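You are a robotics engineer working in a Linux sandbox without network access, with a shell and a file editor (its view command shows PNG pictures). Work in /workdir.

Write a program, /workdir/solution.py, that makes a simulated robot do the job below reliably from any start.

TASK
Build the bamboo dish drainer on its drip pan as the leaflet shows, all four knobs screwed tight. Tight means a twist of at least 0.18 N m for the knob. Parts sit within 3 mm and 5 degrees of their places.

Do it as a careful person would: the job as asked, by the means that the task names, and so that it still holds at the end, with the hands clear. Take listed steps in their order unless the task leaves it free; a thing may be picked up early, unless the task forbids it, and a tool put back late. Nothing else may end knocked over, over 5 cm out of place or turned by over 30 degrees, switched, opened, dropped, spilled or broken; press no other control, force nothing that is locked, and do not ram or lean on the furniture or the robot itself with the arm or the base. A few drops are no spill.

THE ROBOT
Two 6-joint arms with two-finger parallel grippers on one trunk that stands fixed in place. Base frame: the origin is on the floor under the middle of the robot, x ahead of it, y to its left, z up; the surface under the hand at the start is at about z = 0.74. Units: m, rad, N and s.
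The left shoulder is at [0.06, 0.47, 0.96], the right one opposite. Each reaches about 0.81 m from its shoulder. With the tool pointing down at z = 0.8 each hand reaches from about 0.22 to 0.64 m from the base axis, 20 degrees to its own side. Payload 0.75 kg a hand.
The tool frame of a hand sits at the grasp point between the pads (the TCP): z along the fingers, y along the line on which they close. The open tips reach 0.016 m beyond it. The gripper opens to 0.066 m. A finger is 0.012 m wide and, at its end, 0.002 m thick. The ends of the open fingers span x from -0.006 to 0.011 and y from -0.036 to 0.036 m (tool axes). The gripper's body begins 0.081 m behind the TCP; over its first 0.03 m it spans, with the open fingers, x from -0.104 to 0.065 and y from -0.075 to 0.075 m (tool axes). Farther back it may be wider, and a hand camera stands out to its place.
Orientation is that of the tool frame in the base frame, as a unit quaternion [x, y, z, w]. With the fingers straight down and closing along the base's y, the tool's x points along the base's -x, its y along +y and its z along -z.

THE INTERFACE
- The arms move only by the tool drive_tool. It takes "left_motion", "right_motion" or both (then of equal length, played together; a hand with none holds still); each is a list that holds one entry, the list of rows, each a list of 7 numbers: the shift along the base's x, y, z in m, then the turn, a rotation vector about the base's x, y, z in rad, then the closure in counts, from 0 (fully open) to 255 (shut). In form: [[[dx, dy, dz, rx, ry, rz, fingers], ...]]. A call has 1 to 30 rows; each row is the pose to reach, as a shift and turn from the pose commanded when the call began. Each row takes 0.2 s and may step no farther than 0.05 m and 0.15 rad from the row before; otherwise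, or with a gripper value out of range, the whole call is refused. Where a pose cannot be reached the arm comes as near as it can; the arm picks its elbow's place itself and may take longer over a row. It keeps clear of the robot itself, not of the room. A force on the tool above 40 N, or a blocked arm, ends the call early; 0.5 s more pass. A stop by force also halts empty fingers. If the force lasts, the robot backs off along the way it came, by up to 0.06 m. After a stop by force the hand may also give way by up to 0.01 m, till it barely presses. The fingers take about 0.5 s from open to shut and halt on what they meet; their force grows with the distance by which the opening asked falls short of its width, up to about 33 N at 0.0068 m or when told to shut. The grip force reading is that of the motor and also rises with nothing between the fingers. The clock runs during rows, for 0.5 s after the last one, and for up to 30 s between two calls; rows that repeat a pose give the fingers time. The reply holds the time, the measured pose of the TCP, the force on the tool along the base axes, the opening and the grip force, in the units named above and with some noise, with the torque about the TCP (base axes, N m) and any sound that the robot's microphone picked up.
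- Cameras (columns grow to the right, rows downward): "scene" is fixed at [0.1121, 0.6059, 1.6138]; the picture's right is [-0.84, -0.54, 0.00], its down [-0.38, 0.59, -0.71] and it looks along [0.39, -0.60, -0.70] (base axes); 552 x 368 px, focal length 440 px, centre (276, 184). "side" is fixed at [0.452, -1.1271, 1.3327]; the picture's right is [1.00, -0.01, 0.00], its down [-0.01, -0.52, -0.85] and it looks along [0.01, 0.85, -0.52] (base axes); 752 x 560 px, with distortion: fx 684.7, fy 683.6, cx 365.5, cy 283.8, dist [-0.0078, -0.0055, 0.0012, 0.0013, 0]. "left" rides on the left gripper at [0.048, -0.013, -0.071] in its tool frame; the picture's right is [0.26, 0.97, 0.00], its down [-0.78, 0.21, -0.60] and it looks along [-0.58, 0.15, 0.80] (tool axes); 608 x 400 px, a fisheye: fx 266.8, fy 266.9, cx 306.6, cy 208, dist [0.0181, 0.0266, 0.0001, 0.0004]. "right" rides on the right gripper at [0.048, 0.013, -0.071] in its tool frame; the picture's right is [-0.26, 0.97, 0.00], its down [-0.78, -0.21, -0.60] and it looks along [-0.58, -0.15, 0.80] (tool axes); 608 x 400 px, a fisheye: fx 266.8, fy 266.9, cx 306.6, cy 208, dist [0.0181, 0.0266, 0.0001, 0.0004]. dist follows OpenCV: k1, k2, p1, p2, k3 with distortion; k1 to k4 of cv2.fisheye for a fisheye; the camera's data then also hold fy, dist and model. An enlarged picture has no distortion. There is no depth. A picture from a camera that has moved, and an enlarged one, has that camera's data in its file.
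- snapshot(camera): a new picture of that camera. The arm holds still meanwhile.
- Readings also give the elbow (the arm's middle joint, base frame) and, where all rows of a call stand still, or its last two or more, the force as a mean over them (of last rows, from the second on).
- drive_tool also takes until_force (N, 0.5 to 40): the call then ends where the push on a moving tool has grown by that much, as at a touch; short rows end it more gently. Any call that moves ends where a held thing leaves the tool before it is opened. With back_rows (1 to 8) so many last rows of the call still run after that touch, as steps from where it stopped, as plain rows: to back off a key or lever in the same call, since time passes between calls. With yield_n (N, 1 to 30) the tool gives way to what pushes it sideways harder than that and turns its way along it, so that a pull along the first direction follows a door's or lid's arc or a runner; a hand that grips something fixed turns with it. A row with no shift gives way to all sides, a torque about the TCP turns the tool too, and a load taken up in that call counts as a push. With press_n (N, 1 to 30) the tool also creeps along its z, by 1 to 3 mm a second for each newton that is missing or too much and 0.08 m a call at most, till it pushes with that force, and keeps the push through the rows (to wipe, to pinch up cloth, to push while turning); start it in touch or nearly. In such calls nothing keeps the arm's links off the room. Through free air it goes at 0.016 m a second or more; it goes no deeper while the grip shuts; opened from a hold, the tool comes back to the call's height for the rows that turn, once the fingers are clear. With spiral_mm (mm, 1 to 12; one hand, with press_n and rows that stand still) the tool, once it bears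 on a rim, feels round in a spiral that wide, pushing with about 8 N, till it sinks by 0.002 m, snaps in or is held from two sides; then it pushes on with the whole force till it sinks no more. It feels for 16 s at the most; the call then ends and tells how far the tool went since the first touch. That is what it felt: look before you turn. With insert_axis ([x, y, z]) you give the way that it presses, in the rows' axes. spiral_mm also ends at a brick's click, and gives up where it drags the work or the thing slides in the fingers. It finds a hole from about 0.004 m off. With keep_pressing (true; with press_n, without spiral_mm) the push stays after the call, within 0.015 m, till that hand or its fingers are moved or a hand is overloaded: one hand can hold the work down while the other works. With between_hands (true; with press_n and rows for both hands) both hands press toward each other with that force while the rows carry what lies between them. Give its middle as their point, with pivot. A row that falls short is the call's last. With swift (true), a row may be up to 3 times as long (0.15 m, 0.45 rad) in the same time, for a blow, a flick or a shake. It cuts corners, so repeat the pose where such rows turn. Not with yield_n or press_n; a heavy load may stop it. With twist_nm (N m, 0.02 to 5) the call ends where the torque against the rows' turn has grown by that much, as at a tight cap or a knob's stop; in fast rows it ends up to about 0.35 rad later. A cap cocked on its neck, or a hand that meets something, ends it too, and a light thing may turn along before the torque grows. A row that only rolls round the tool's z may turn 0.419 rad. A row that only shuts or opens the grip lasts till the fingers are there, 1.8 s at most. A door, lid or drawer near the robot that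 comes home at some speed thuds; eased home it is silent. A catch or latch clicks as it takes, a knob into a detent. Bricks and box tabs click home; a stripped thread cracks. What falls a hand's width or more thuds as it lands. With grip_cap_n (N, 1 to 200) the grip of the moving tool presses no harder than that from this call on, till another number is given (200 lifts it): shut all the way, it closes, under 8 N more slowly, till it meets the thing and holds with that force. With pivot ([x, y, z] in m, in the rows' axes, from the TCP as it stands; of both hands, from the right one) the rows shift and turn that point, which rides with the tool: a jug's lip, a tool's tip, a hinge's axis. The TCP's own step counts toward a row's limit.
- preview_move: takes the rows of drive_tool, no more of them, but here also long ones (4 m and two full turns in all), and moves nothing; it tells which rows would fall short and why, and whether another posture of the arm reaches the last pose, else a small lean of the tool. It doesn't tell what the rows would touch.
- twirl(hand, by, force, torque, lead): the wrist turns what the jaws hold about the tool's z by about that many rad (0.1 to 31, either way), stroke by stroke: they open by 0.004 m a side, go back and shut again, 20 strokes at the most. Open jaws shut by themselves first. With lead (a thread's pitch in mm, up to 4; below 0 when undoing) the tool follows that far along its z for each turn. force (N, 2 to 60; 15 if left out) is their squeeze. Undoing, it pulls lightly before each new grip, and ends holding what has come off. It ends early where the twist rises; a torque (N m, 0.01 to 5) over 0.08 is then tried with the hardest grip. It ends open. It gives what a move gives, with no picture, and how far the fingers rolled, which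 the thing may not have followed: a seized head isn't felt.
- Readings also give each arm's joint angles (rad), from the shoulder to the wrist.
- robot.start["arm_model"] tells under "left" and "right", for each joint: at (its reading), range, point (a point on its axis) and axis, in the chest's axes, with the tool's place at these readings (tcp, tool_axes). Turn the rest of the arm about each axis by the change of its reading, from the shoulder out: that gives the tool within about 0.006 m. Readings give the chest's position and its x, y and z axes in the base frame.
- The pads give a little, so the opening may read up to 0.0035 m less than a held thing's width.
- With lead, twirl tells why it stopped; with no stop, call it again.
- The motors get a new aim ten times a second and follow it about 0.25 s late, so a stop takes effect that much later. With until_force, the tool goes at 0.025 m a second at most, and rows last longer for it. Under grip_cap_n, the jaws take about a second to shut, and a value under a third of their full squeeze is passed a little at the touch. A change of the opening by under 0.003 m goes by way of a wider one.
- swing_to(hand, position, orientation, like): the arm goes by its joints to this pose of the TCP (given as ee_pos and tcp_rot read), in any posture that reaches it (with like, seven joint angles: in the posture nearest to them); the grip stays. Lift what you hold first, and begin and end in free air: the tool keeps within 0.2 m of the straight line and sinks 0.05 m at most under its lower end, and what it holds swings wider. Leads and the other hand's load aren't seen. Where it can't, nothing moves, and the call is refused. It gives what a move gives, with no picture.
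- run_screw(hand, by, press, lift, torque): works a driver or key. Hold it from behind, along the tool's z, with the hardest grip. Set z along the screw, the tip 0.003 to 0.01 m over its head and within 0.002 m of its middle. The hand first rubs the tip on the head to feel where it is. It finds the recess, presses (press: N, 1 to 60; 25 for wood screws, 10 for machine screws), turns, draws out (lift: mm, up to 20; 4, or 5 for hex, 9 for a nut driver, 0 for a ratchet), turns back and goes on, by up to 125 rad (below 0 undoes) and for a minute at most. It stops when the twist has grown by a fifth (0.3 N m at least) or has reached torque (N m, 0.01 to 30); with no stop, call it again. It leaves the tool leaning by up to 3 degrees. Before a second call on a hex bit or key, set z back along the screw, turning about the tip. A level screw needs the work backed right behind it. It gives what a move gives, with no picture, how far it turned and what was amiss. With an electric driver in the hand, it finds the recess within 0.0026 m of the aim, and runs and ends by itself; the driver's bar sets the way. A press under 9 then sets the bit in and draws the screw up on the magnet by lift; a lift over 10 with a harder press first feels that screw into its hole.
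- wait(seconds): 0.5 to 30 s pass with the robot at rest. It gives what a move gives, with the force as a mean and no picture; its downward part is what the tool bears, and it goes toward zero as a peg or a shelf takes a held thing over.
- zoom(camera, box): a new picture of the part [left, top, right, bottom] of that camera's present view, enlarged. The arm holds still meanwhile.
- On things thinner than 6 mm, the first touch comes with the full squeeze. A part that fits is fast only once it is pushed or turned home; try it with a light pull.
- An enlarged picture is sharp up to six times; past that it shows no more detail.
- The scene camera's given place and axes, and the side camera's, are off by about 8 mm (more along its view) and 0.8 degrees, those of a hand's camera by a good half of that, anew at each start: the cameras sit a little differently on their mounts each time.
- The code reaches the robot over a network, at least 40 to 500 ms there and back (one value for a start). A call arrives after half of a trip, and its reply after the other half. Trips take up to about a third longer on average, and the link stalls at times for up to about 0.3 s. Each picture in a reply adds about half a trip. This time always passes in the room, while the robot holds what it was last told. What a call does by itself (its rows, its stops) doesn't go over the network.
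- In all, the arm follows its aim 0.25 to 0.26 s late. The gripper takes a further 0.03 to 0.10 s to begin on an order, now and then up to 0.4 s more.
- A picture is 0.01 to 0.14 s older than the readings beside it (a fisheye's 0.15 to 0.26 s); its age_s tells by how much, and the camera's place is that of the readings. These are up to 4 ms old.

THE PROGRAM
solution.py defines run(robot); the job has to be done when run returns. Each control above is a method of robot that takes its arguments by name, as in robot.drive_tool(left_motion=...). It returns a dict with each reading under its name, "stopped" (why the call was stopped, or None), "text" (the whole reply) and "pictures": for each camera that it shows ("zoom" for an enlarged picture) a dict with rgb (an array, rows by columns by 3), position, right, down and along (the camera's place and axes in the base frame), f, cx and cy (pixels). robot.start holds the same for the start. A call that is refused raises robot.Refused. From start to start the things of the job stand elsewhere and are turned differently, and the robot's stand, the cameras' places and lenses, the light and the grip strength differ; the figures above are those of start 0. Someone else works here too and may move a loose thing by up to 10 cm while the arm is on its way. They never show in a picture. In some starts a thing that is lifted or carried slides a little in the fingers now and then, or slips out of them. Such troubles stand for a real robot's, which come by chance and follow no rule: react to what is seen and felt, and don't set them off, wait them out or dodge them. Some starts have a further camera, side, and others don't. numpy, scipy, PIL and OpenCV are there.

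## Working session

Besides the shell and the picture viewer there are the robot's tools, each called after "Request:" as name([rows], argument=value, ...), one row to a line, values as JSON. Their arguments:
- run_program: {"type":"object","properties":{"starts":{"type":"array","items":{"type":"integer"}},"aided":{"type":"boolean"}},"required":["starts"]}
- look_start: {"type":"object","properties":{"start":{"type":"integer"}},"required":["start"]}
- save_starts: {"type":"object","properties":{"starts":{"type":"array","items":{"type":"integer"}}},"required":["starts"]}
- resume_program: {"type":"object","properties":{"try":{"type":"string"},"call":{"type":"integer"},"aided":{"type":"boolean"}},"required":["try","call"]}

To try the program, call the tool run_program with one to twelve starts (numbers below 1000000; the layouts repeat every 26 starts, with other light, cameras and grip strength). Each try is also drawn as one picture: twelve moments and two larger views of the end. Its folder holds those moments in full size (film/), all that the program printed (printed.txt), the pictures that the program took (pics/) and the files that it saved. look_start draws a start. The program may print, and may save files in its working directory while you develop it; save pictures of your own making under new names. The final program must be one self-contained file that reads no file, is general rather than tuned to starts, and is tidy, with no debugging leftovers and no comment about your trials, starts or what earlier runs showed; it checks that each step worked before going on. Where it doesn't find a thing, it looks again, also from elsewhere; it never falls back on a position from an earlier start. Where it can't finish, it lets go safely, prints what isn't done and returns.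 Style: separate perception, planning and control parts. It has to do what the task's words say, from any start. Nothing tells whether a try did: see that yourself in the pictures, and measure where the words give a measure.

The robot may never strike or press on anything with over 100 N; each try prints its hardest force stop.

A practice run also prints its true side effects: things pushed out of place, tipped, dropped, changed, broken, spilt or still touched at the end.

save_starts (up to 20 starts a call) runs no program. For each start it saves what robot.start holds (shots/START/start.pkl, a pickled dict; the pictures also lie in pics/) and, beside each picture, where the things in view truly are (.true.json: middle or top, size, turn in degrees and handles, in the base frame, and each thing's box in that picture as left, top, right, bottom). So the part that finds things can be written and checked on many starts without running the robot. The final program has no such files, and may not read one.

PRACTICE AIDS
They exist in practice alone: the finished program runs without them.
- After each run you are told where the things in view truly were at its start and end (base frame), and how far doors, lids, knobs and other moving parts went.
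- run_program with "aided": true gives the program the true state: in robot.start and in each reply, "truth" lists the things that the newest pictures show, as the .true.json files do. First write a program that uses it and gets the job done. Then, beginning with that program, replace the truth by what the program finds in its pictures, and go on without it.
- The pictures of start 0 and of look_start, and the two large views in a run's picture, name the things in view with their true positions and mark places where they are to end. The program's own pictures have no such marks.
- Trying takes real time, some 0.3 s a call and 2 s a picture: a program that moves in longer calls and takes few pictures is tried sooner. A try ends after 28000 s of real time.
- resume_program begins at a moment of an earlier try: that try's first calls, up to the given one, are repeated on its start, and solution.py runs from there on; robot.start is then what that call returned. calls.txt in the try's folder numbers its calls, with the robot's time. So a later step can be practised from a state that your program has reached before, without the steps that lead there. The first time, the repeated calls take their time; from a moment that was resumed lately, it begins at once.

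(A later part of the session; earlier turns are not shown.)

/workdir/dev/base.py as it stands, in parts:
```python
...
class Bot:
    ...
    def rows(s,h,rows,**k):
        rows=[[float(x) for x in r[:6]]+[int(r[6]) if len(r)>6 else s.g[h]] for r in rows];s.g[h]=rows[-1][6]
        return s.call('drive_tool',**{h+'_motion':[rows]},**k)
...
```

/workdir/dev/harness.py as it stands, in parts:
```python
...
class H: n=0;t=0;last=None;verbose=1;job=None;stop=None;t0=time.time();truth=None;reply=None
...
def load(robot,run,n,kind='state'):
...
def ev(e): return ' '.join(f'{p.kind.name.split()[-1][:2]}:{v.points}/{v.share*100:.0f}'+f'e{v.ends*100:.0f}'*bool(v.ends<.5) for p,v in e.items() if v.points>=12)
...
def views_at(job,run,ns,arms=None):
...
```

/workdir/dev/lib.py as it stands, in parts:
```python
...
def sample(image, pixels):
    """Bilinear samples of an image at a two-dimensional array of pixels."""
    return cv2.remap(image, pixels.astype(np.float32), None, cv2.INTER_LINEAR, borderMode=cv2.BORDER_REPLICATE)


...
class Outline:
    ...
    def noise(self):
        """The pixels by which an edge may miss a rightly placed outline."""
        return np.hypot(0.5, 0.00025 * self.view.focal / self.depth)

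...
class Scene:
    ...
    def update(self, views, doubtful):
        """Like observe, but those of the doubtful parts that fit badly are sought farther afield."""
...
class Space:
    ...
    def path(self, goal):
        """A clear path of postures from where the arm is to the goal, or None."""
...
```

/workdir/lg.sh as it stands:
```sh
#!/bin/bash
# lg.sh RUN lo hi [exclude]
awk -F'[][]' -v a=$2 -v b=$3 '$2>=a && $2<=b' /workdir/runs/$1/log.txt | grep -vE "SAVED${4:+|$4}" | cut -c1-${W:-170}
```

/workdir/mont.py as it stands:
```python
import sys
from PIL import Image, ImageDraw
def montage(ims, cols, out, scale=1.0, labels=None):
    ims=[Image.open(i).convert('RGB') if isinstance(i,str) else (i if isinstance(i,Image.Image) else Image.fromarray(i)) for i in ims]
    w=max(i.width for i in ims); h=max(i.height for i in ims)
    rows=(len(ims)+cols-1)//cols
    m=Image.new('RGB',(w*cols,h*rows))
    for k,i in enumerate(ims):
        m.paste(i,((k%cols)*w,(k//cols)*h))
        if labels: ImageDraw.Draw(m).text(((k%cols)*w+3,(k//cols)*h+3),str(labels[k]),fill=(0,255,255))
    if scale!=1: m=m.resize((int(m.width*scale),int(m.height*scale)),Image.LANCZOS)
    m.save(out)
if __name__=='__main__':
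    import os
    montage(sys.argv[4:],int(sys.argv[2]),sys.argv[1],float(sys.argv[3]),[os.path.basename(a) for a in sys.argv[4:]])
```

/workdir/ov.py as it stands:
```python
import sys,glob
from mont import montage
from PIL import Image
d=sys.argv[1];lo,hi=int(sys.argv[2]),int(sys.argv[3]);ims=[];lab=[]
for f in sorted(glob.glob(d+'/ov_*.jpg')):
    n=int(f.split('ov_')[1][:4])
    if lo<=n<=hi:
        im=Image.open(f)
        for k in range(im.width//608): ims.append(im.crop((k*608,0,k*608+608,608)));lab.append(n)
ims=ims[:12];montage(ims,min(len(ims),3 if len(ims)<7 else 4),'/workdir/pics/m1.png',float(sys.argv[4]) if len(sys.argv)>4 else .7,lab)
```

View /workdir/pics/m1.png

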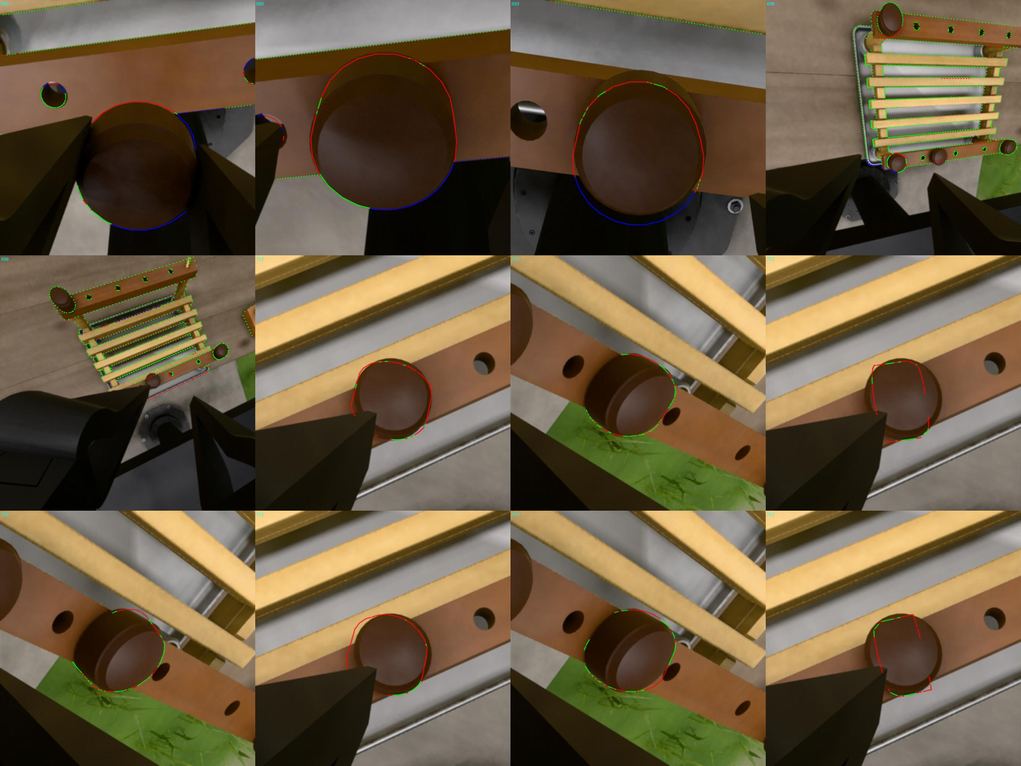

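```bash
cd /workdir && ./lg.sh 041_start181 700 985 "lowered|lead|hunt|recapture|stroke|tightened|side" | cut -c1-150 | awk '!/look/ || (++n%1==0)' | head -75; python3 ov.py runs/041_start181 825 850 0.42
```

```text
[701]    look kn:353/73
[709]    closed 0.027 0.0278
[710]     SHORT 0.5216
[710] OP leg knob (0.56,0.25,-104) ('(0.27,0.02,-157)', False, None) t 1185 real 1941 cpu 130
[712]    look pa:41/0 ra:63/98 sl:47/98 sl:44/100 kn:25/85 kn:165/88 kn:75/79
[717]    look pa:110/0e4 ra:107/96 fr:46/87 sl:79/100 kn:344/92
[717] OP pick knob (0.27,0.02,-157) R2/0 t 1194 real 1957 cpu 131
[721]    look ra:119/96 sl:61/100 kn:125/59
[726]    closed 0.027 0.0278
[727] OP leg knob (0.27,0.02,-156) ('(0.27,-0.15,157)', 0, None) t 1218 real 1985 cpu 132
[731]    look pa:44/69 ra:165/72 fr:139/65 sl:200/98 sl:141/100 sl:13/100 kn:61/63
[731]    sighted: in hand [0.7 -1.4 -15.6 0.3 13.3 0.3] doubt 2.86 off [0.5 -0.6 52.3]
[731] SETBACK the knob can't go in as it now sits in the fingers
[732] OP leg knob (0.27,-0.15,157) ('(0.27,-0.15,112)', 0, None) t 1228 real 2003 cpu 135
[736]    look pa:60/81 ra:221/78 fr:115/95 sl:151/97 sl:157/96 kn:212/77
[736]    sighted: in hand [-0.6 0.5 12.8 -8.1 -3.6 -41.5] doubt 0.32 off [0.5 0.2 27.2]
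[740]    look pa:109/43 ra:239/92 fr:160/91 sl:233/98 sl:135/93 kn:181/64
[740]    sighted: in hand [-0.0 -0.1 0.2 -4.5 0.5 -1.0] doubt 0.30 off [-0.6 -0.6 21.7]
[751]    look pa:109/46 ra:216/88 fr:137/88 sl:310/97 sl:134/82 kn:278/53
[751]    seated knob [-0.7 1.7 3.1] [67.0 20.4]
[751] OP screw knob (0.27,-0.15,113) right t 1248 real 2042 cpu 139
[754]    look pa:33/94 ra:137/87 fr:76/76 sl:167/95 sl:81/100 kn:139/85
[756]    look pa:32/94 ra:133/88 fr:74/90 sl:161/100 sl:82/90 kn:148/83
[762]    look pa:31/97 ra:140/92 fr:76/85 sl:162/94 sl:79/100 kn:144/82
[768]    look pa:32/97 ra:139/91 fr:78/82 sl:162/80 sl:84/100 kn:138/82
[773]    look pa:32/94 ra:140/91 fr:76/78 sl:157/85 sl:81/100 kn:135/80
[779]    look pa:33/97 ra:142/89 fr:78/80 sl:157/90 sl:80/100 kn:140/81
[785]    look pa:32/94 ra:142/89 fr:75/83 sl:160/86 sl:79/100 kn:132/77
[791]    look pa:31/97 ra:143/87 fr:69/89 sl:161/97 sl:75/100 kn:129/76
[797]    look pa:32/91 ra:135/85 fr:76/74 sl:159/61 sl:83/100 kn:161/92
[799] CALL drive_tool stopped in row 18 (right hand): the torque grew by the amount asked; the commanded pose is now the measured one ['stopped in row
[801]    look pa:32/97 ra:136/90 fr:79/81 sl:158/100 sl:83/89 sl:12/100 kn:136/85
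[816]    look pa:76/29 ra:150/81 fr:67/100 fr:81/84 sl:223/82 sl:54/100 sl:35/100 sl:36/100 kn:37/89 kn:147/81 kn:44/100
[816]    seated knob [0.6 0.6 0.3] [-1.3 -0.4]
[816] OP pick knob (0.31,0.15,-169) L0/0 t 1384 real 2258 cpu 143
[819]    look kn:382/84
[823]    closed 0.0261 0.0278
[824] OP leg knob (0.31,0.15,-169) ('(0.27,0.01,-22)', False, None) t 1401 real 2274 cpu 143
[827]    look pa:45/0 ra:76/100 fr:15/100 sl:53/100 sl:47/100 kn:58/75 kn:208/89
[832]    look pa:121/0e4 ra:100/99 fr:17/6 sl:79/100 kn:377/92
[832] OP pick knob (0.27,0.01,-22) R1/0 t 1415 real 2295 cpu 144
[835]    look ra:144/95 sl:91/100 kn:121/50e44
[835] SETBACK the knob doesn't look as it should
[840]    look pa:186/55 ra:114/97 ra:204/70e42 fr:76/88 fr:79/92 sl:153/96 sl:235/95 sl:205/90 sl:180/90 sl:151/87 kn:63/97 kn:75/94 kn:44/89
[844] OP pick knob (0.27,0.01,-4) L1/36 t 1446 real 2339 cpu 151
[846]    look ra:253/34e24 kn:206/90
[846] SETBACK the knob has moved
[846] OP pick knob (0.27,0.00,-44) R0/36 t 1455 real 2350 cpu 154
[849]    look ra:101/97 sl:45/80 sl:47/100 kn:249/83
[854] SETBACK the right hand is held up
[855] OP pick knob (0.27,0.01,-42) L1/36 t 1474 real 2382 cpu 156
[858]    look ra:173/97 sl:122/100 sl:84/100 sl:16/100 kn:238/73
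[864]    closed 0.0284 0.0278
[865] OP leg knob (0.27,0.01,-42) ('(0.27,-0.02,90)', False, None) t 1494 real 2402 cpu 157
[867]    look ra:97/52e5 sl:52/100 kn:112/31e48
[875]     SHORT 0.5544
[876]    look ra:149/40e47 sl:63/70 kn:141/11e19
[876] SETBACK the knob is not where it was
[881]    look pa:130/54 ra:131/96 ra:144/93 fr:40/73 fr:81/90 sl:126/96 sl:166/95 sl:138/98 sl:146/99 sl:132/93 kn:55/100 kn:48/87 kn:15/92
[885] OP pick knob (0.27,-0.02,14) L0/144 t 1534 real 2469 cpu 167
[889]    look ra:209/41 sl:261/100 sl:36/78 kn:125/59
[889] SETBACK the knob has moved
[889] OP pick knob (0.26,-0.02,26) L2/144 t 1550 real 2485 cpu 170
[891]    look ra:180/95 sl:123/55 sl:88/90 sl:15/100 kn:235/28e33
[891] SETBACK the knob is not where it was
[896]    look pa:51/4e9 ra:124/89 ra:90/88 fr:80/86 fr:63/82 sl:123/98 sl:121/87 sl:148/99 sl:143/99 sl:172/88 kn:58/94 kn:57/89
[898]    look pa:101/40e18 ra:209/88 ra:141/91 fr:79/86 fr:145/88 sl:156/95 sl:164/91 sl:243/99 sl:243/99 sl:272/89 kn:55/94 kn:59/85 kn:57/89
[900]    look pa:142/46e19 ra:283/90 ra:194/92 fr:80/87 fr:216/89 sl:193/93 sl:208/92 sl:346/99 sl:346/97 sl:376/88 kn:55/91 kn:122/89 kn:57/88
[905]    look pa:69/29e40 bl:12/100 ra:222/87 ra:194/75 fr:15/84 fr:85/89 sl:128/93 sl:221/83 sl:177/99 sl:192/100 sl:136/99 kn:20/94 kn:57/90 kn:50/9
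[910]    look pa:71/62 bl:43/98 ra:80/98 ra:132/91 fr:131/86 sl:180/96 sl:159/85 sl:167/99 sl:134/80 sl:120/99 kn:68/95 pe:19/100 pe:29/90
[915]    look pa:80/60 ra:87/93 ra:61/77 fr:92/96 sl:92/90 sl:102/94 sl:118/89 sl:100/100 sl:85/100 kn:53/91 kn:63/96
[919]    look pa:37/74 ra:304/85 fr:58/97 sl:34/62 sl:119/64 sl:205/98 sl:120/99 kn:55/86
[924]    look pa:68/55 bl:37/100 ra:82/97 fr:71/88 sl:16/91 sl:40/67 sl:71/82 sl:33/75 sl:63/65 pe:12/93
[929]    look pa:82/96 ra:59/93 fr:31/90 sl:16/76 sl:35/93 sl:31/80 kn:58/94
[934]    look pa:41/55 bl:55/98 fr:15/93 pe:27/98 pe:35/98 pe:35/100 pe:29/94 pe:21/100 pe:30/100
```

View /workdir/pics/m1.png

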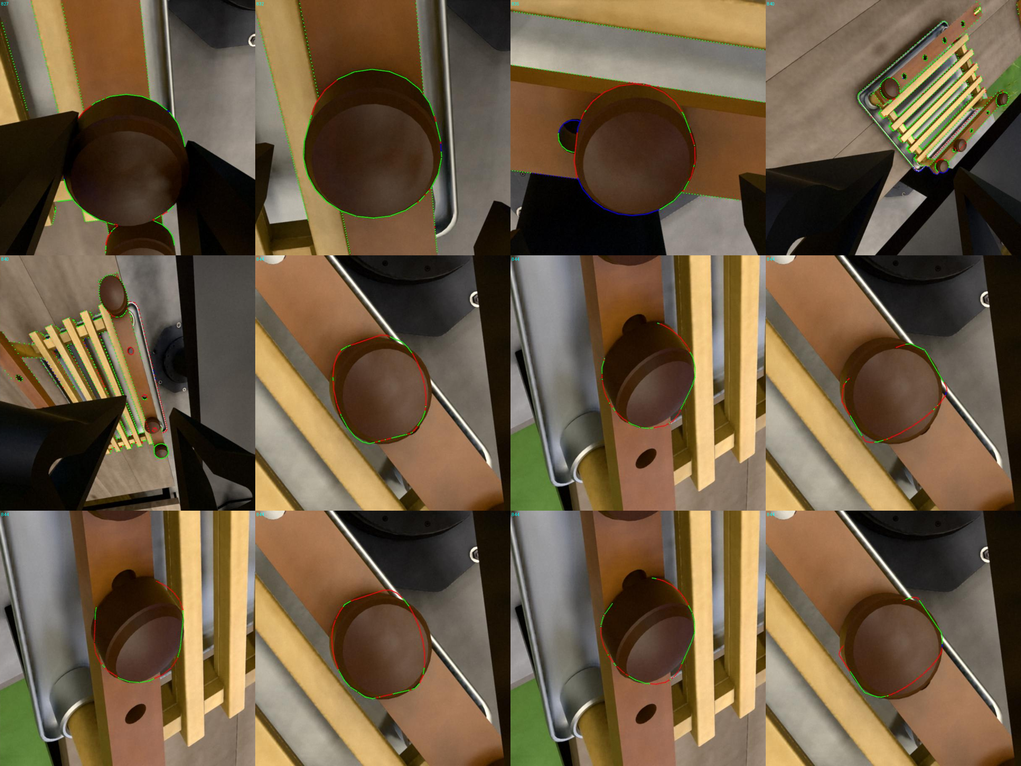

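```bash
cd /workdir && sed -n 1,345p src/d_perception.py
```

```text
# ======================================================================================
# Perception: colours
# ======================================================================================

# Colours are (lightness, red - green, green - blue) in a picture scaled so that the table
# has TABLE_RGB. Each material has a few shades, each followed by its spread.
TABLE_RGB = np.array([130.0, 112.0, 94.0])
PALETTE = {
    "table": [(135, 19, 18, 22, 4, 4), (100, 17, 17, 18, 4, 4), (62, 12, 13, 16, 3.5, 4), (66, 17, 23, 20, 3.5, 4)],
    "bamboo": [(195, 35, 62, 35, 8, 9), (135, 31, 58, 30, 6, 9), (82, 24, 49, 18, 5, 6.5), (50, 20, 37, 9, 4, 4.5),
               (180, 10, 52, 30, 12, 9)],
    "rail": [(120, 44, 28, 24, 7, 7), (88, 46, 36, 20, 7, 8), (48, 30, 28, 14, 5, 6), (24, 26, 12, 6, 4, 4)],
    "knob": [(80, 23, 14, 14, 3.5, 4.5), (50, 24, 17, 14, 3.5, 5), (27, 18, 14, 10, 3.5, 5), (13, 13, 7, 4, 3, 3)],
    "block": [(148, 53, 49, 25, 6, 7), (80, 40, 48, 20, 5, 7)],
    "steel": [(170, 0, -3, 40, 6, 8), (95, 0, 2, 28, 5, 6), (140, -10, -25, 35, 8, 12)],
    "hole": [(24, 18, 11, 14, 5, 5), (55, 27, 18, 14, 5, 6)],
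    "robot": [(12, 1, 2, 12, 3, 5), (22, 6, 9, 10, 3, 4)],
}
MATERIALS = list(PALETTE)
SHADES = np.array([shade for shades in PALETTE.values() for shade in shades], np.float32)
FIRST_SHADES = np.cumsum([0] + [len(shades) for shades in PALETTE.values()])[:-1]
TYPICAL = np.array([(110, 18, 18), (140, 32, 56), (100, 44, 30), (50, 24, 17), (140, 53, 49), (190, 1, 1),
                    (35, 20, 14), (15, 1, 3)], np.float32)
CONTRAST_SCALE = np.array([40, 7, 8], np.float32)
FEATURES = np.array([[0.5, 0.5, 0], [1, -1, 0], [0, 1, -1]])
ROBOT = MATERIALS.index("robot")


def likeness(colours):
    """For a list of colours, how well each material fits, from 0 to 1."""
    weights = SHADES[:, 3:] ** -2
    misfit = (colours ** 2 @ weights.T - 2 * colours @ (SHADES[:, :3] * weights).T
              + (SHADES[:, :3] ** 2 * weights).sum(1))
    return (1 + np.minimum.reduceat(misfit, FIRST_SHADES, axis=1) / 6) ** -4


def sample(image, pixels):
    """Bilinear samples of an image at a two-dimensional array of pixels."""
    return cv2.remap(image, pixels.astype(np.float32), None, cv2.INTER_LINEAR, borderMode=cv2.BORDER_REPLICATE)


def table_colour(views):
    """The commonest bright colour where these views meet the table's plane."""
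    colours = []
    for view in views:
        pixels = np.mgrid[6:view.size[0]:16, 6:view.size[1]:16].reshape(2, -1).T
        camera = view.pose()
        rays = view.rays(pixels, camera)
        points = camera[:3, 3] + rays * (TABLE - camera[2, 3]) / np.minimum(rays[:, 2:], -1e-6)
        pixels = pixels[(abs(points[:, 0] - 0.56) < 0.22) & (abs(points[:, 1]) < 0.6)]
        colours.append(view.rgb[pixels[:, 1], pixels[:, 0]])
    colours = np.vstack(colours)
    keys = np.log(colours + 4) @ FEATURES.T / (0.3, 0.025, 0.03)
    bright = keys[:, 0] > np.percentile(keys[:, 0], 90) - 3.5
    colours, keys = colours[bright], keys[bright]
    seeds = keys[::len(keys) // 200 + 1]
    apart = length(keys - seeds[:, None])
    return np.median(colours[apart[np.exp(-apart ** 2 / 2).sum(1).argmax()] < 2], axis=0)


# ======================================================================================
# Perception: outlines in one picture
# ======================================================================================

class View:
    """An enlarged, hence undistorted, picture from a hand's camera."""

    PLAY = np.r_[[0.0003] * 3, [0.001] * 3]

    def __init__(self, picture, linkage, other):
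        self.linkage, self.gap = linkage, linkage.gap
        self.other, self.other_posture = other, (other.joints.copy(), other.gap)
        left, _, right = np.linalg.svd(np.array([picture["right"], picture["down"], picture["along"]]).T)
        camera = pose(left @ right, picture["position"])
        self.joints = linkage.read_joints(camera @ inverse(CAMERA_MOUNTS[linkage.name]))
        self.focal, self.centre = picture["f"], np.array([picture["cx"], picture["cy"]]) - 0.5
        self.rgb = cv2.GaussianBlur(np.asarray(picture["rgb"], np.float32), (0, 0), 0.7)
        self.size = np.array(self.rgb.shape[1::-1])
        self.colours = None
        self.play = np.zeros(6)

    def balance(self, table_rgb):
        self.colours = cv2.transform(self.rgb, FEATURES * (TABLE_RGB / table_rgb))
        self.rgb = None

    def pose(self):
        return self.linkage.pose(self.joints) @ small_pose(self.play) @ self.linkage.mount()

    def project(self, points, camera):
        """Pixels and depths of points in the base frame."""
        local = transform(inverse(camera), points)
        return self.focal * local[..., :2] / np.maximum(local[..., 2:], 1e-3) + self.centre, local[..., 2]

    def rays(self, pixels, camera):
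        return np.c_[(pixels - self.centre) / self.focal, np.ones(len(pixels))] @ camera[:3, :3].T

    def contains(self, pixels, margin=4):
        return ((pixels > margin) & (pixels < self.size - 1 - margin)).all(-1)

    def robot_solids(self):
        return self.linkage.solids(self.joints, self.gap, True) + self.other.solids(*self.other_posture)


def cast(solids, eye, rays):
    """The depth and the material at which each ray first meets one of the (solid, pose) pairs."""
    depth, material = np.full(len(rays), np.inf), np.zeros(len(rays), int)
    directions = unit(rays)
    for solid, frame in solids:
        towards = transform(frame, solid.middle) - eye
        spare = towards @ towards - solid.radius ** 2
        near = np.flatnonzero(directions @ towards > np.sqrt(spare)) if spare > 0 else np.arange(len(rays))
        if not len(near):
            continue
        normals = solid.planes[:, :3] @ frame[:3, :3].T
        rate = normals @ rays[near].T + 1e-12
        reach = -(normals @ (eye - frame[:3, 3]) + solid.planes[:, 3])[:, None] / rate
        enter = np.where(rate < 0, reach, -np.inf).max(0)
        hit = (enter > 0) & (enter < np.where(rate > 0, reach, np.inf).min(0)) & (enter < depth[near])
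        depth[near[hit]], material[near[hit]] = enter[hit], MATERIALS.index(solid.material)
    return depth, material


def silhouette(solid, eye, spacing):
    """Points on a solid's outline, spacing radians apart as seen from the eye, with outward normals."""
    sides = solid.edge_planes[..., :3] @ eye + solid.edge_planes[..., 3]
    edges = solid.edges[sides[:, 0] * sides[:, 1] < 0]
    first, second = unit(edges[:, 0] - eye), unit(edges[:, 1] - eye)
    spans = length(first - second) / spacing
    ends = np.cumsum(spans)
    marks = np.arange(0.5, spans.sum())
    edge = np.searchsorted(ends, marks)
    share = ((ends[edge] - marks) / spans[edge])[:, None]
    weights = np.stack([share, 1 - share], 1) / length(edges[edge] - eye)[..., None]
    normals = unit(np.cross(first[edge], second[edge]))
    return (edges[edge] * weights).sum(1) / weights.sum(1), -normals * np.sign(normals @ (solid.middle - eye))[:, None]


class Outline:
    """Points where the outlines of parts should show in a view, and the edges found near them."""

    def __init__(self, view, parts, scenery):
        self.view, self.parts = view, parts
        camera = view.pose()
        eye = camera[:3, 3]
        rows = [np.zeros((0, 8))]
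        for index, part in enumerate(parts):
            frame = part.pose()
            pixels, depth = view.project(transform(frame, part.kind.bounds), camera)
            if (depth < 0.02).all() or (pixels.max(0) < 0).any() or (pixels.min(0) > view.size).any():
                continue
            for solid in part.kind.solids:
                spacing = (2.5 if solid.radius < 0.02 else 5.0) / view.focal
                points, normals = silhouette(solid, transform(inverse(frame), eye), spacing)
                tags = np.full((len(points), 2), (index, MATERIALS.index(solid.material)))
                rows.append(np.hstack([points, normals, tags]))
        self.rows = np.vstack(rows)
        self.locate()
        rays = view.rays(self.pixels, camera) * self.depth[:, None]
        grazing = (unit(rays)[:, 2] > -0.3) & (length(rays) > 0.17)
        self.keep((self.depth > 0.02) & view.contains(self.pixels) & ~grazing)
        probes = np.vstack([self.pixels - 1.5 * self.normals, self.pixels + 2.5 * self.normals])
        depths, materials = cast(scenery + view.robot_solids(), eye, view.rays(probes, camera))
        (inner_depth, outer_depth), (inner, outer) = depths.reshape(2, -1), materials.reshape(2, -1)
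        self.rows = np.c_[self.rows, outer]
        self.keep((inner == self.inside) & (abs(inner_depth - self.depth) < 0.012)
                  & (outer != inner) & (outer != ROBOT) & (outer_depth > self.depth - 0.006))
        self.edges = self.strength = self.hidden = self.matched = None

    def keep(self, chosen):
        self.rows = self.rows[chosen]
        self.locate()

    def locate(self):
        """Projects the points by the present estimate; levers tell how a twist moves them across the outline."""
        camera = self.view.pose()
        self.owner, self.inside = self.rows[:, 6].astype(int), self.rows[:, 7].astype(int)
        frames = np.array([part.pose() for part in self.parts]).reshape(-1, 4, 4)[self.owner]
        points = (frames[:, :3, :3] @ self.rows[:, :3, None])[..., 0] + frames[:, :3, 3]
        self.normals = unit((frames[:, :3, :3] @ self.rows[:, 3:6, None])[..., 0] @ camera[:3, :2])
        self.pixels, self.depth = self.view.project(points, camera)
        slope = ((self.pixels - self.view.centre) * self.normals).sum(1)
        gradient = np.c_[self.normals * self.view.focal, -slope] @ camera[:3, :3].T / self.depth[:, None]
        self.levers = np.c_[gradient, np.cross(points, gradient)]
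        self.groups = [(self.parts[index], np.flatnonzero(self.owner == index)) for index in np.unique(self.owner)]

    def search(self, reach):
        """Finds, up to reach pixels across the outline, the three best edges of the right colours."""
        steps = np.arange(-int(reach.max()) - 4, int(reach.max()) + 5.0)
        lines = self.pixels[:, None] + steps[:, None] * self.normals[:, None]
        along = self.normals[:, None, ::-1] * (1.5, -1.5)
        colours = sum(sample(self.view.colours, lines + k * along) for k in (-1, 0, 1)) / 3
        outside = self.rows[:, 8].astype(int)
        contrast = TYPICAL[self.inside] - TYPICAL[outside]
        key = contrast / CONTRAST_SCALE ** 2
        signal = (colours @ (key / (key * contrast).sum(1)[:, None])[..., None])[..., 0]
        slope = signal[:, :-2] - signal[:, 2:]
        before, here, after = slope[:, 2:-4], slope[:, 3:-3], slope[:, 4:-2]
        drop = (signal[:, 1:-7] + signal[:, 2:-6] - signal[:, 6:-2] - signal[:, 7:-1]) / 2
        row, column = np.nonzero((here >= before) & (here > after) & (drop > 0.22) & (here > 0.1)
                                 & (abs(steps[4:-4]) <= reach[:, None]) & self.view.contains(lines[:, 4:-4], 2))
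        rivals = np.tile(np.isin(MATERIALS, ("table", "steel", "robot", "bamboo")), (len(row), 1))
        count = np.arange(len(row))
        rivals[count, outside[row]], rivals[count, self.inside[row]] = True, False
        shares = []
        for first in (1, 6):
            fits = likeness((colours[row, column + first] + colours[row, column + first + 1]) / 2)
            own = fits[count, self.inside[row]]
            shares.append(own / (own + (fits * rivals).max(1) + 1e-4))
        strength = np.zeros(here.shape)
        strength[row, column] = (np.minimum(drop[row, column] / 0.7, 1) * shares[0] * (1 - shares[1])
                                 * (fits.argmax(1) != ROBOT))
        offsets = steps[4:-4] + 0.5 * (before - after) / np.minimum(before - 2 * here + after, -1e-6)
        best = np.argsort(-strength / (1 + (steps[4:-4] / reach[:, None]) ** 2), axis=1)[:, :3]
        self.strength = np.take_along_axis(strength * (strength > 0.2), best, 1)
        self.edges = self.pixels[:, None] + np.take_along_axis(offsets, best, 1)[..., None] * self.normals[:, None]
        beside = colours[:, len(steps) // 2 + np.array([-2, 3])].reshape(-1, 3)
        self.hidden = (likeness(beside).argmax(1) == ROBOT).reshape(-1, 2).any(1)

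    def noise(self):
        """The pixels by which an edge may miss a rightly placed outline."""
        return np.hypot(0.5, 0.00025 * self.view.focal / self.depth)

    def residuals(self, scale):
        """For each point, the way to its likeliest edge in pixels, and a weight that discounts strays."""
        offsets = ((self.edges - self.pixels[:, None]) * self.normals[:, None]).sum(2)
        weights = self.strength / (1 + (offsets / scale[:, None]) ** 2) ** 2
        chosen = np.arange(len(offsets)), weights.argmax(1)
        self.matched = (self.strength[chosen] > 0) & (abs(offsets[chosen]) < 3 * self.noise())
        return offsets[chosen], weights[chosen]

    def telling(self):
        """How much each point counts as evidence. A knob's edge is easily lost in its own shadow on a rail."""
        faint = (self.inside == MATERIALS.index("knob")) & (self.rows[:, 8] == MATERIALS.index("rail"))
        return np.where(faint & ~self.matched, 0.25, 1.0) * ~self.hidden


@dataclass
class Evidence:
    """How many outline points of a part should have shown, the share that did, and that share at its ends."""
    points: int = 0
    share: float = 0.0
    ends: float = 1.0

    @property
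    def confirms(self):
        return self.points >= 12 and self.share >= 0.5

    @property
    def refutes(self):
        return self.points >= 12 and self.share < 0.3

    @property
    def merit(self):
        return self.share - 0.3 * (1 - self.ends)


def weigh_evidence(part, outlines):
    """The few points that alone fix a direction, such as a slat's ends, count for more."""
    rows = [np.c_[outline.levers[:, :3], outline.matched, outline.telling()][group]
            for outline in outlines for owner, group in outline.groups if owner is part]
    rows = np.vstack(rows + [np.zeros((0, 5))])
    ways, matched, telling = unit(rows[:, :3]), rows[:, 3], rows[:, 4]
    if not telling.any():
        return Evidence()
    weights = (ways @ np.linalg.inv(ways.T @ ways / len(ways) + 0.1 * np.eye(3)) * ways).sum(1)
    lengthwise = telling * (ways @ part.pose()[:3, (part.kind.high - part.kind.low).argmax()]) ** 2
    return Evidence(int(telling.sum()), np.average(matched, weights=weights * telling),
                    (matched @ lengthwise + 0.5) / (lengthwise.sum() + 0.5))


def pooled(items):
    points, shares, ends = np.reshape([astuple(item) for item in items], (-1, 3)).T
    return Evidence(int(points.sum()), *np.array([shares, ends]) @ points / max(points.sum(), 1))


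# ======================================================================================
# Perception: the estimate of the whole scene
# ======================================================================================

class Part:
    """A thing of the kit. It rides on its parent: the pan, the block, a hand, or None for the table."""

    def __init__(self, kind, parent=None, local=None):
        self.kind, self.parent, self.local = kind, parent, local
        self.slots = self.seat = self.last_pose = None
        self.tight, self.mishaps = False, 0

    def __str__(self):
        return self.kind.name

    def root(self):
        return self.parent.root() if isinstance(self.parent, Part) else self

    @property
    def located(self):
        return self.local is not None and self.root().local is not None

    def pose(self):
        return self.local if self.parent is None else self.parent.pose() @ self.local

    def middle(self):
        return transform(self.pose(), self.kind.middle)

    def ideal(self):
        return self.seat.nearest(self.local)

    def twists(self, size):
        result = np.zeros((6, size)) if self.parent is None else self.parent.twists(size)
        result[:, self.slots] = adjoint(self.pose())
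        return result


def lying(shift_spread, turn_spread):
    """The spread of a part that lies flat on something level."""
    return np.array([shift_spread, shift_spread, 0.0001, 0.0007, 0.0007, turn_spread])


class Scene:
    """A Kalman filter over the arms' errors and the parts' poses, fed with outlines."""

    def __init__(self, linkages):
        self.linkages = linkages
        self.parts = [Part(kind) for kind in LOOSE_KINDS]
        self.pan, self.block = self.parts[:2]
        self.parts += [Part(kind, self.block, local) for kind, local in PEGS_IN_BLOCK]
        size = 0
        for thing in self.linkages + self.parts:
            count = 6 if isinstance(thing, Part) else 18
            thing.slots, size = np.arange(size, size + count), size + count
        self.covariance = np.zeros((size, size))
        self.start_afresh()
        self.fixtures, self.table = [], None

    def other(self, linkage):
        return self.linkages[linkage is self.linkages[0]]

    def start_afresh(self):
        """Keeps the estimate, but forgets how well it is known."""
        self.covariance[:] = 0
        for linkage in self.linkages:
            self.covariance[linkage.slots, linkage.slots] = Linkage.SPREAD ** 2
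        for part in self.parts:
            if part.parent is self.block:
                self.covariance[part.slots, part.slots] = np.array([3e-4, 3e-4, 2e-4, 0.01, 0.01, 0]) ** 2
            elif part.located:
```

```bash
cd /workdir && sed -n 345,500p src/d_perception.py; grep -n "^def \|^class " src/d_perception.py | tail -24
```

```text
            elif part.located:
                self.loosen(part, lying(0.02, 0.1))

    def located(self):
        return [part for part in self.parts if part.located]

    def missing(self):
        return [part for part in self.parts if part.local is None]

    def lying(self):
        return [part for part in self.located() if part.parent is None]

    def group(self, bearer):
        """A part and what rides on it."""
        return [part for part in self.parts if bearer in (part, part.parent)]

    def is_built_on(self, part):
        """Whether parts of a later step stand on this kind of part or hold it down."""
        return any(each.seat and (each.seat.bearer is part.kind or each.kind is KNOB and part.kind in RAILS)
                   for each in self.parts)

    def solids(self, without=()):
        frames = {part: part.pose() for part in self.located() if part not in without}
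        return [(solid, frame) for part, frame in frames.items() for solid in part.kind.solids]

    def save(self):
        return (self.covariance.copy(), [linkage.errors.copy() for linkage in self.linkages],
                [(part.parent, part.local, part.seat) for part in self.parts])

    def restore(self, saved):
        self.covariance = saved[0].copy()
        for linkage, errors in zip(self.linkages, saved[1]):
            linkage.errors = errors.copy()
        for part, state in zip(self.parts, saved[2]):
            part.parent, part.local, part.seat = state

    def put(self, part, parent, frame, spread, about=None, seat=None):
        """Takes a part to be at this pose in the base frame, give or take the spread."""
        part.parent, part.seat = parent, seat
        part.local = frame if parent is None else inverse(parent.pose()) @ frame
        self.covariance[part.slots, :] = self.covariance[:, part.slots] = 0
        self.loosen(part, spread, about)

    def loosen(self, part, spread, about=None):
        """Allows that a part has moved by the spread: a twist in the frame about, or in base axes."""
        about = shift(part.middle()) if about is None else about
        carry = adjoint(inverse(part.pose()) @ about) * spread
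        self.covariance[np.ix_(part.slots, part.slots)] += carry @ carry.T

    def draw_back(self, part, ideal, kept):
        """Draws a part's estimate toward a pose from which it can't stray far, keeping a share of each deviation."""
        part.local = ideal @ small_pose(kept * difference(inverse(ideal) @ part.local, np.eye(4)))
        self.covariance[part.slots, :] *= kept[:, None]
        self.covariance[:, part.slots] *= kept

    def sway(self, angle):
        """Allows that the frames have leant in their sockets, and the rest of the rack with them."""
        self.draw_back(self.pan, levelled(self.pan.pose()), np.array([1, 1, 0.8, 0.8, 0.8, 1]))
        together = np.zeros(len(self.covariance))
        for part in self.parts:
            if part.seat:
                self.draw_back(part, part.ideal(), np.where((0, 0, part.kind is KNOB, 0, 0, 0), 1, 0.7))
                twist = np.r_[0, 0, 0, Y] if part.kind is FRAME else np.r_[min(part.local[2, 3], 0.1) * X, 0, 0, 0]
                together[part.slots] = adjoint(inverse(part.local)) @ twist * angle
                self.loosen(part, np.r_[[0.02] * 3, 0.15, 0.3, 0.15] * angle, self.pan.pose() @ shift(part.local[:3, 3]))
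        self.covariance += np.outer(together, together)

    def lose(self, part):
        """Notes that a part, with what rides on it, is now somewhere near its last pose."""
        part.last_pose = part.pose()
        part.parent = part.local = part.seat = None
        part.tight = False

    def unknown_ground(self):
        """Solids that cover where a lost pan or block, and what rides on it, may now be."""
        result = []
        for bearer in (self.pan, self.block):
            if bearer.local is None and bearer.last_pose is not None:
                tops = [transform(part.local, part.kind.bounds)[:, 2].max() for part in self.group(bearer)[1:]]
                radius, top = length(bearer.kind.high) / MM + 100, max(tops + [bearer.kind.high[2]]) / MM
                result.append((Solid(lathe([(radius, 0), (radius, top)]), "table"), bearer.last_pose))
        return result

    def doubt(self, part, points, other=None):
        """The greatest standard deviation of a part's points, relative to another thing or the table."""
        size = len(self.covariance)
        twists = part.twists(size) - (0 if other is None else other.twists(size))
        moves = [adjoint(shift(-point))[:3] @ twists for point in transform(part.pose(), points)]
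        return max(np.sqrt(np.linalg.eigvalsh(move @ self.covariance @ move.T)[-1]) for move in moves)

    def relative_twists(self, outline, play_slots, size):
        """How each part of an outline moves against the camera with each unknown."""
        view = outline.view
        camera = view.linkage.twists(size, view.joints)
        camera[:, play_slots] = adjoint(view.linkage.pose(view.joints))
        camera[:, view.linkage.slots[12:]] = adjoint(view.pose())
        return [part.twists(size) - camera for part, _ in outline.groups]

    def correct(self, step, views, play_slots):
        for linkage in self.linkages:
            linkage.errors = linkage.errors + step[linkage.slots]
        for part in self.located():
            part.local = part.local @ small_pose(step[part.slots])
        for view, slots in zip(views, play_slots):
            view.play = view.play + step[slots]

    def fit(self, views, parts, reaches=(40, 8), offset=None):
        """Fits the estimate to the edges in the views and returns each part's evidence.

        Each round looks for edges as far off as the estimate is in doubt, within its reach in
        pixels. The offset is how far the estimate already lies from the prior's mean.
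        """
        known = len(self.covariance)
        size = known + 6 * len(views)
        play_slots = np.arange(known, size).reshape(-1, 6)
        prior = np.diag(np.r_[np.zeros(known), np.tile(View.PLAY ** 2, len(views))])
        prior[:known, :known] = self.covariance
        total = np.r_[np.zeros(known) if offset is None else offset, np.zeros(size - known)]
        for view in views:
            view.play = np.zeros(6)
        for limit in reaches:
            scenery = self.solids()
            batches = []
            for view, slots in zip(views, play_slots):
                outline = Outline(view, parts, scenery)
                if not outline.groups:
                    continue
                twists = self.relative_twists(outline, slots, size)
                reach = np.zeros(len(outline.rows))
                for (_, group), twist in zip(outline.groups, twists):
                    levers = outline.levers[group]
                    reach[group] = 3 * np.sqrt(abs((levers @ (twist @ prior @ twist.T) * levers).sum(1)))
                reach = np.minimum(reach + 4 * outline.noise() + 1, limit)
                outline.search(reach)
                batches.append((outline, twists, reach))
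            for narrowing in (1.0, 0.6, 0.35, 0.2, 0.1, 0.05) if limit > 8 else (0.5, 0.25, 0.1):
                information, pull = np.zeros((size, size)), np.zeros(size)
                for outline, twists, reach in batches:
                    noise = outline.noise()
                    offsets, weights = outline.residuals(np.maximum(narrowing * reach, 2 * noise))
                    blocks = []
                    for (_, group), twist in zip(outline.groups, twists):
                        levers = outline.levers[group]
                        weighted = levers.T * weights[group] / noise[group] ** 2 / (1 + len(group) / 40)
                        blocks.append(weighted @ levers @ twist)
                        pull += twist.T @ (weighted @ offsets[group])
                    information += np.vstack(twists).T @ np.vstack(blocks)
                system = np.eye(size) + prior @ information
                step = np.linalg.solve(system, prior @ pull - total)
                total += step
                self.correct(step, views, play_slots)
                for outline, _, _ in batches:
                    outline.locate()
        posterior = np.linalg.solve(system, prior)[:known, :known]
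        self.covariance = (posterior + posterior.T) / 2
        outlines = [outline for outline, _, _ in batches]
123:def silhouette(solid, eye, spacing):
138:class Outline:
238:class Evidence:
257:def weigh_evidence(part, outlines):
271:def pooled(items):
280:class Part:
313:def lying(shift_spread, turn_spread):
318:class Scene:
565:class Chart:
662:def rail_kind(frame, views):
674:def try_pose(scene, part, frame, views):
685:def best_views(views, point, count):
697:def find_parts(scene, views, parts, least=0.55):
727:def map_alone(scene, views):
753:def calibrate(scene, views):
786:def map_surroundings(scene, views):
810:class Relief:
829:class Clues:
862:def draped(relief, kind, rest, places):
877:def elevation(kind, frame):
883:def freedom(kind, frame):
889:def leads(scene, part, rest, clues, place):
918:def hunt(scene, views, place):
938:def find_upper_side(scene, part, views):
```

```bash
cd /workdir && sed -n 500,562p src/d_perception.py; sed -n 674,684p src/d_perception.py; sed -n 862,956p src/d_perception.py; cat dev/r5.py | head -40
```

```text
        outlines = [outline for outline, _, _ in batches]
        for outline in outlines:
            outline.residuals(2 * outline.noise())
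        TRACE("fit", outlines)
        return {part: weigh_evidence(part, outlines) for part in parts}

    def observe(self, views, parts=None, **options):
        """Like fit, but a part that the views don't bear out has no say in the estimate."""
        parts = self.located() if parts is None else parts
        saved = self.save()
        evidence = self.fit(views, parts, **options)
        sound = [part for part in parts if evidence[part].share >= 0.4 or not evidence[part].points]
        if len(sound) < len(parts):
            self.restore(saved)
            evidence.update(self.fit(views, sound, **options))
        return evidence

    def guesses(self, part):
        """Local poses from which to seek a part: far out where it is most in doubt, tipped in the fingers, slid lengthwise."""
        scale = np.repeat((1, part.kind.high.max()), 3)
        variances, axes = np.linalg.eigh(self.covariance[np.ix_(part.slots, part.slots)] * np.outer(scale, scale))
        ways = (axes * np.sqrt(abs(variances))).T[:2:-1] / scale
        result = [part.local]
        if part.kind is KNOB and part.parent in self.linkages:
            pads = shift([FINGER_MIDDLE, 0, FINGER_TIP - 0.005])
            result += list(pads @ turn(Y, np.array([0.35, -0.35, 0.7, -0.7, 1.05, -1.05])) @ inverse(pads) @ part.local)
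        result += [part.local @ small_pose(size * way) for size in (2.5, -2.5, 6, -6) for way in ways]
        if part.kind in (SLAT, *RAILS):
            result += [part.local @ shift(way * X) for way in (0.015, -0.015, 0.03, -0.03, 0.045, -0.045)]
        return result

    def recapture(self, part, views, merit):
        """Seeks a fit of more merit for a part, from many first guesses."""
        saved, block = self.save(), np.ix_(part.slots, part.slots)
        best = part.local
        for guess in self.guesses(part):
            part.local = guess
            self.covariance[block] *= 4
            evidence = pooled(self.fit(views, self.group(part), (100, 30, 8)).values())
            TRACE("recapture", part, guess - saved[2][self.parts.index(part)][1], evidence)
            if evidence.confirms and evidence.merit > merit:
                merit, best = evidence.merit, part.local
            self.restore(saved)
            if merit > 0.72:
                break
        part.local = best

    def update(self, views, doubtful):
        """Like observe, but those of the doubtful parts that fit badly are sought farther afield."""
        saved = self.save()
        evidence = self.observe(views)
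        for part in doubtful:
            found = pooled([evidence[each] for each in self.group(part)])
            if found.points >= 12 and (found.share < 0.62 or found.ends < 0.45):
                self.restore(saved)
                self.recapture(part, views, found.merit + 0.1)
                saved = self.save()
                evidence = self.observe(views)
        return evidence


# ======================================================================================
# Perception: the first map of the table
def try_pose(scene, part, frame, views):
    """How well the views bear out a part near this pose, and the pose that fits them best."""
    saved = scene.save()
    scene.put(part, None, frame, lying(0.004, 0.04))
    evidence = scene.fit(views, scene.group(part), (10, 4))
    frame = part.pose()
    plausible = evidence[part].confirms and (part.kind not in RAILS or rail_kind(frame, views) is part.kind)
    scene.restore(saved)
    return np.mean([item.share for item in evidence.values() if item.points >= 12]) if plausible else 0.0, frame


def draped(relief, kind, rest, places):
    """The poses of a part that has come down at these level places, sloping so that its middle lies lowest."""
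    points = transform(rest, kind.samples)
    lifts = relief.layers[(0, *Chart.cells(transform(places, points)))] - np.float32(TABLE)
    raised = np.flatnonzero(lifts.max(1) > 0.002)
    steps = [0.7 * np.linspace(-1, 1, count) * abs(np.linspace(-1, 1, count)) if extent > 0.05 else [0]
             for extent, count in zip(np.ptp(points, axis=0), (17, 9 if kind is FRAME else 17))]
    slopes = np.array(list(itertools.product(*steps)))
    heights = np.array([(lifts[raised] - np.float32(points[:, :2] @ slope)).max(1) for slope in slopes])
    along, across = np.arctan(slopes[heights.argmin(0)]).T
    frames = places @ rest
    frames[raised] = places[raised] @ pose(rotation(np.c_[across, -along, 0 * along]), np.outer(heights.min(0), Z)) @ rest
    return frames


def elevation(kind, frame):
    """How much higher a part's middle is than if it lay on the table with the same side up."""
    rest = max(kind.rests, key=lambda each: abs(each[2, :3] @ frame[2, :3]))
    return transform(frame, kind.middle)[2] - transform(rest, kind.middle)[2] - TABLE


def freedom(kind, frame):
    """How far a guessed pose may be off: in the table's plane, or in all ways where the part rests on something else."""
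    angle = 0.005 / length(kind.high - kind.middle)
    return np.repeat((0.004, angle), 3) if elevation(kind, frame) > 0.002 else lying(0.004, angle)


def leads(scene, part, rest, clues, place):
    """The (support, pose, freedom) of the poses near a place that the clues speak for most."""
    kind, riders = part.kind, scene.group(part)[1:]
    pieces = [(kind, kind.samples)] + [(each.kind, transform(each.local, each.kind.samples[:12])) for each in riders]
    points = np.vstack([some for _, some in pieces])
    materials = np.concatenate([[MATERIALS.index(each.material)] * len(some) for each, some in pieces])

    def support(frames, blur, stride=1):
        return np.mean([clue.support(transform(frames, points[::stride]), materials[::stride], blur) for clue in clues], 0)

    is_bearer = kind in (PAN, BLOCK)
    yaw, span = (heading(part.last_pose), 2.4) if kind is PAN else (0, 2 * np.pi)
    places = flat_pose(*((scattered(30000) - 0.5) * (0.36, 0.36, span) + (*place, yaw)).T)
    frames = places @ rest if is_bearer else draped(Relief(scene.solids()), kind, rest, places)
    scores, chance, result = support(frames, 1.5, 2), np.random.default_rng(0), []
    while len(result) < 5 and scores.max() > 0.02:
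        frame = frames[scores.argmax()]
        scores[abs(transform(frames, kind.bounds[::7]) - transform(frame, kind.bounds[::7])).max((1, 2)) < 0.03] = 0
        spread = freedom(kind, frame)
        for size, blur in ((3, 1.5), (2, 1.2), (1, 0.8), (0.5, 0.6)):
            steps, about = chance.normal(0, size, (300, 6)) * spread, shift(transform(frame, kind.middle))
            steps[0] = 0
            trials = about @ pose(rotation(steps[:, 3:]), steps[:, :3]) @ inverse(about) @ frame
            gains = support(trials, blur)
            frame = trials[gains.argmax()]
        result.append((gains.max(), frame, spread))
    return result


def hunt(scene, views, place):
    """Looks near a place for one of the lost parts, in any pose that it can have come to rest in; returns it or None."""
    missing = list({part.kind: part for part in scene.missing()}.values())
    clues, best = [Clues(view, scene) for view in views], (0, None)
    for part in [part for part in missing if part.kind in (PAN, BLOCK)] or missing:
        for rest in part.kind.rests:
            for gain, frame, spread in sorted(leads(scene, part, rest, clues, place), key=lambda lead: -lead[0])[:3]:
                saved = scene.save()
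                scene.put(part, None, frame, spread)
                evidence = pooled(scene.fit(views, scene.group(part), (14, 6, 4)).values())
                TRACE("hunt", part, gain, evidence)
                is_plain = evidence.points >= 18 + 150 * length(part.kind.high - part.kind.low) and gain > 0.12
                if is_plain and evidence.share > 0.58 and evidence.share + gain > best[0]:
                    best = evidence.share + gain, part, part.pose(), spread
                scene.restore(saved)
    if best[1]:
        scene.put(best[1], None, *best[2:])
    return best[1]


def find_upper_side(scene, part, views):
    """A part may look alike from afar whichever side is up. Settles that from close views, by outline and by area."""
    kind, frame, saved, trials = part.kind, part.pose(), scene.save(), []
    part.local = None
    clues = [Clues(view, scene) for view in views]
    for roll in np.arange(4) * np.pi / 2:
        rolled = frame @ shift(kind.middle) @ turn(X, roll) @ shift(-kind.middle)
        drop = transform(rolled, kind.corners)[:, 2].min() - transform(frame, kind.corners)[:, 2].min()
        scene.put(part, None, shift(-drop * Z) @ rolled, freedom(kind, frame) / 2)
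        evidence = scene.fit(views, [part], (40, 12, 6))[part]
        TRACE("side", part, evidence)
        trials.append((evidence.share, sum(clue.cover(kind, part.pose()) for clue in clues), part.pose()))
        scene.restore(saved)
    most = max(1000, *(cover for _, cover, _ in trials))
    share, _, best = max(trials, key=lambda trial: trial[0] + 4 * trial[1] / most + 0.025 * trial[2][2, 2])
    if share > 0.5:
        scene.put(part, None, best, freedom(kind, frame) / 2)
import sys; sys.path.insert(0,'/workdir/dev')
from harness import *
import re,collections
D=collections.defaultdict(list)
for run in ('029_start3','029_start8','029_start12','029_start19'):
    for n in re.findall(r'\[(\d+)\] SAVED lined',open(f'/workdir/runs/{run}/log.txt').read())[:16]:
        n=int(n);job,f=load(None,run,n);s=job.scene
        s.observe(views_at(job,run,(n-1,n)))
        for o in H.last:
            r,w=o.residuals(6*o.noise());r=r*o.depth/o.view.focal*1e3
            for p,g in o.groups:
                if p.seat and p.kind is FRAME:
                    for i in g[w[g]>.2]:
                        q,nn=o.rows[i,:3]*1e3,o.rows[i,3:6];dz=transform(p.pose(),q*MM*(1,0,0))[2]-TABLE-PAN_FLOOR*MM
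                        post=abs(q[0])>76.1 or (abs(q[0])>74 and q[2]>53)
                        key=('post' if post else 'bar', round(q[2],1) if abs(nn[2])>.25 else ('side',int(q[2]>88.1)), int(np.sign(nn[2])) if abs(nn[2])>.25 else 0)
                        D[key].append((r[i],nn[2],dz*1e3))
for k,v in D.items():
    v=np.array(v)
    if len(v)>80: print(k,len(v),'resid %.2f nz %.2f dz %.2f'%tuple(np.median(v,0)))
```

```bash
cd /workdir && cat > dev/k1.py <<'EOF'
import sys; sys.path.insert(0,'/workdir/dev')
from harness import *
K,R=MATERIALS.index('knob'),MATERIALS.index('rail')
for run,n in (('041_start218',685),('041_start218',690),('041_start181',835),('041_start181',721)):
    job,(arms,doubt)=load(None,run,n,'look');s=job.scene
    V=views_at(job,run,range(n-len(arms)+1,n+1),arms);e=s.update(V,doubt);print(run,n,ev(e),'f',V[0].focal)
    for o in H.last:
        g=(o.inside==K)&(o.rows[:,8]==R)
        for m in (g&o.matched,g&~o.matched):
            if m.sum()<5: continue
            st=np.arange(-10,11,2.);c=sample(o.view.colours,o.pixels[m][:,None]+st[:,None]*o.normals[m][:,None])
            print(' ',m.sum(),'noise %.1f'%o.noise()[m].mean())
            for k in range(3): print('    ',np.median(c[...,k],0).round().astype(int))
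EOF
python3 dev/k1.py
```

```text
[685]     recapture knob 165/22
041_start218 685 ra:165/84 sl:35/100 kn:73/65 f 998.9
  82 noise 2.6
     [46 47 47 48 63 93 98 99 98 98 98]
     [23 23 23 24 28 36 39 40 39 40 40]
     [32 32 32 32 30 28 27 27 27 27 27]
[690]     recapture knob 140/54
041_start218 690 ra:124/61e4 kn:142/54e47 f 1444.0
  18 noise 3.1
     [40 40 40 41 43 53 57 59 59 62 62]
     [23 23 23 23 23 25 26 26 26 27 27]
     [22 22 25 29 29 30 30 25 20 18 18]
  260 noise 3.1
     [39 40 40 41 41 41 45 53 61 63 63]
     [21 21 21 21 21 21 22 24 26 26 26]
     [25 25 25 25 25 24 23 21 18 17 17]
[835]     recapture knob 122/53
041_start181 835 ra:144/95 sl:91/100 kn:121/50e44 f 1271.0
  34 noise 2.6
     [40 41 43 44 43 42 60 65 69 70 71]
     [26 26 25 26 26 27 29 30 30 30 30]
     [22 21 22 21 23 25 30 31 26 25 26]
  175 noise 2.6
     [48 49 50 51 52 54 67 79 82 82 82]
     [25 25 26 25 26 27 29 32 33 34 34]
     [32 32 32 32 32 30 30 30 31 30 30]
[721]     recapture knob 122/58
041_start181 721 ra:119/96 sl:61/100 kn:125/59 f 1402.5
  42 noise 2.8
     [40 40 42 44 41 39 57 66 71 71 73]
     [25 25 25 26 26 26 28 29 30 30 31]
     [21 22 23 24 24 24 27 29 28 26 26]
  202 noise 2.8
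     [48 49 49 49 51 53 56 64 73 75 76]
     [25 25 25 25 25 25 27 30 33 33 34]
     [32 31 31 32 32 33 32 32 31 31 32]
```

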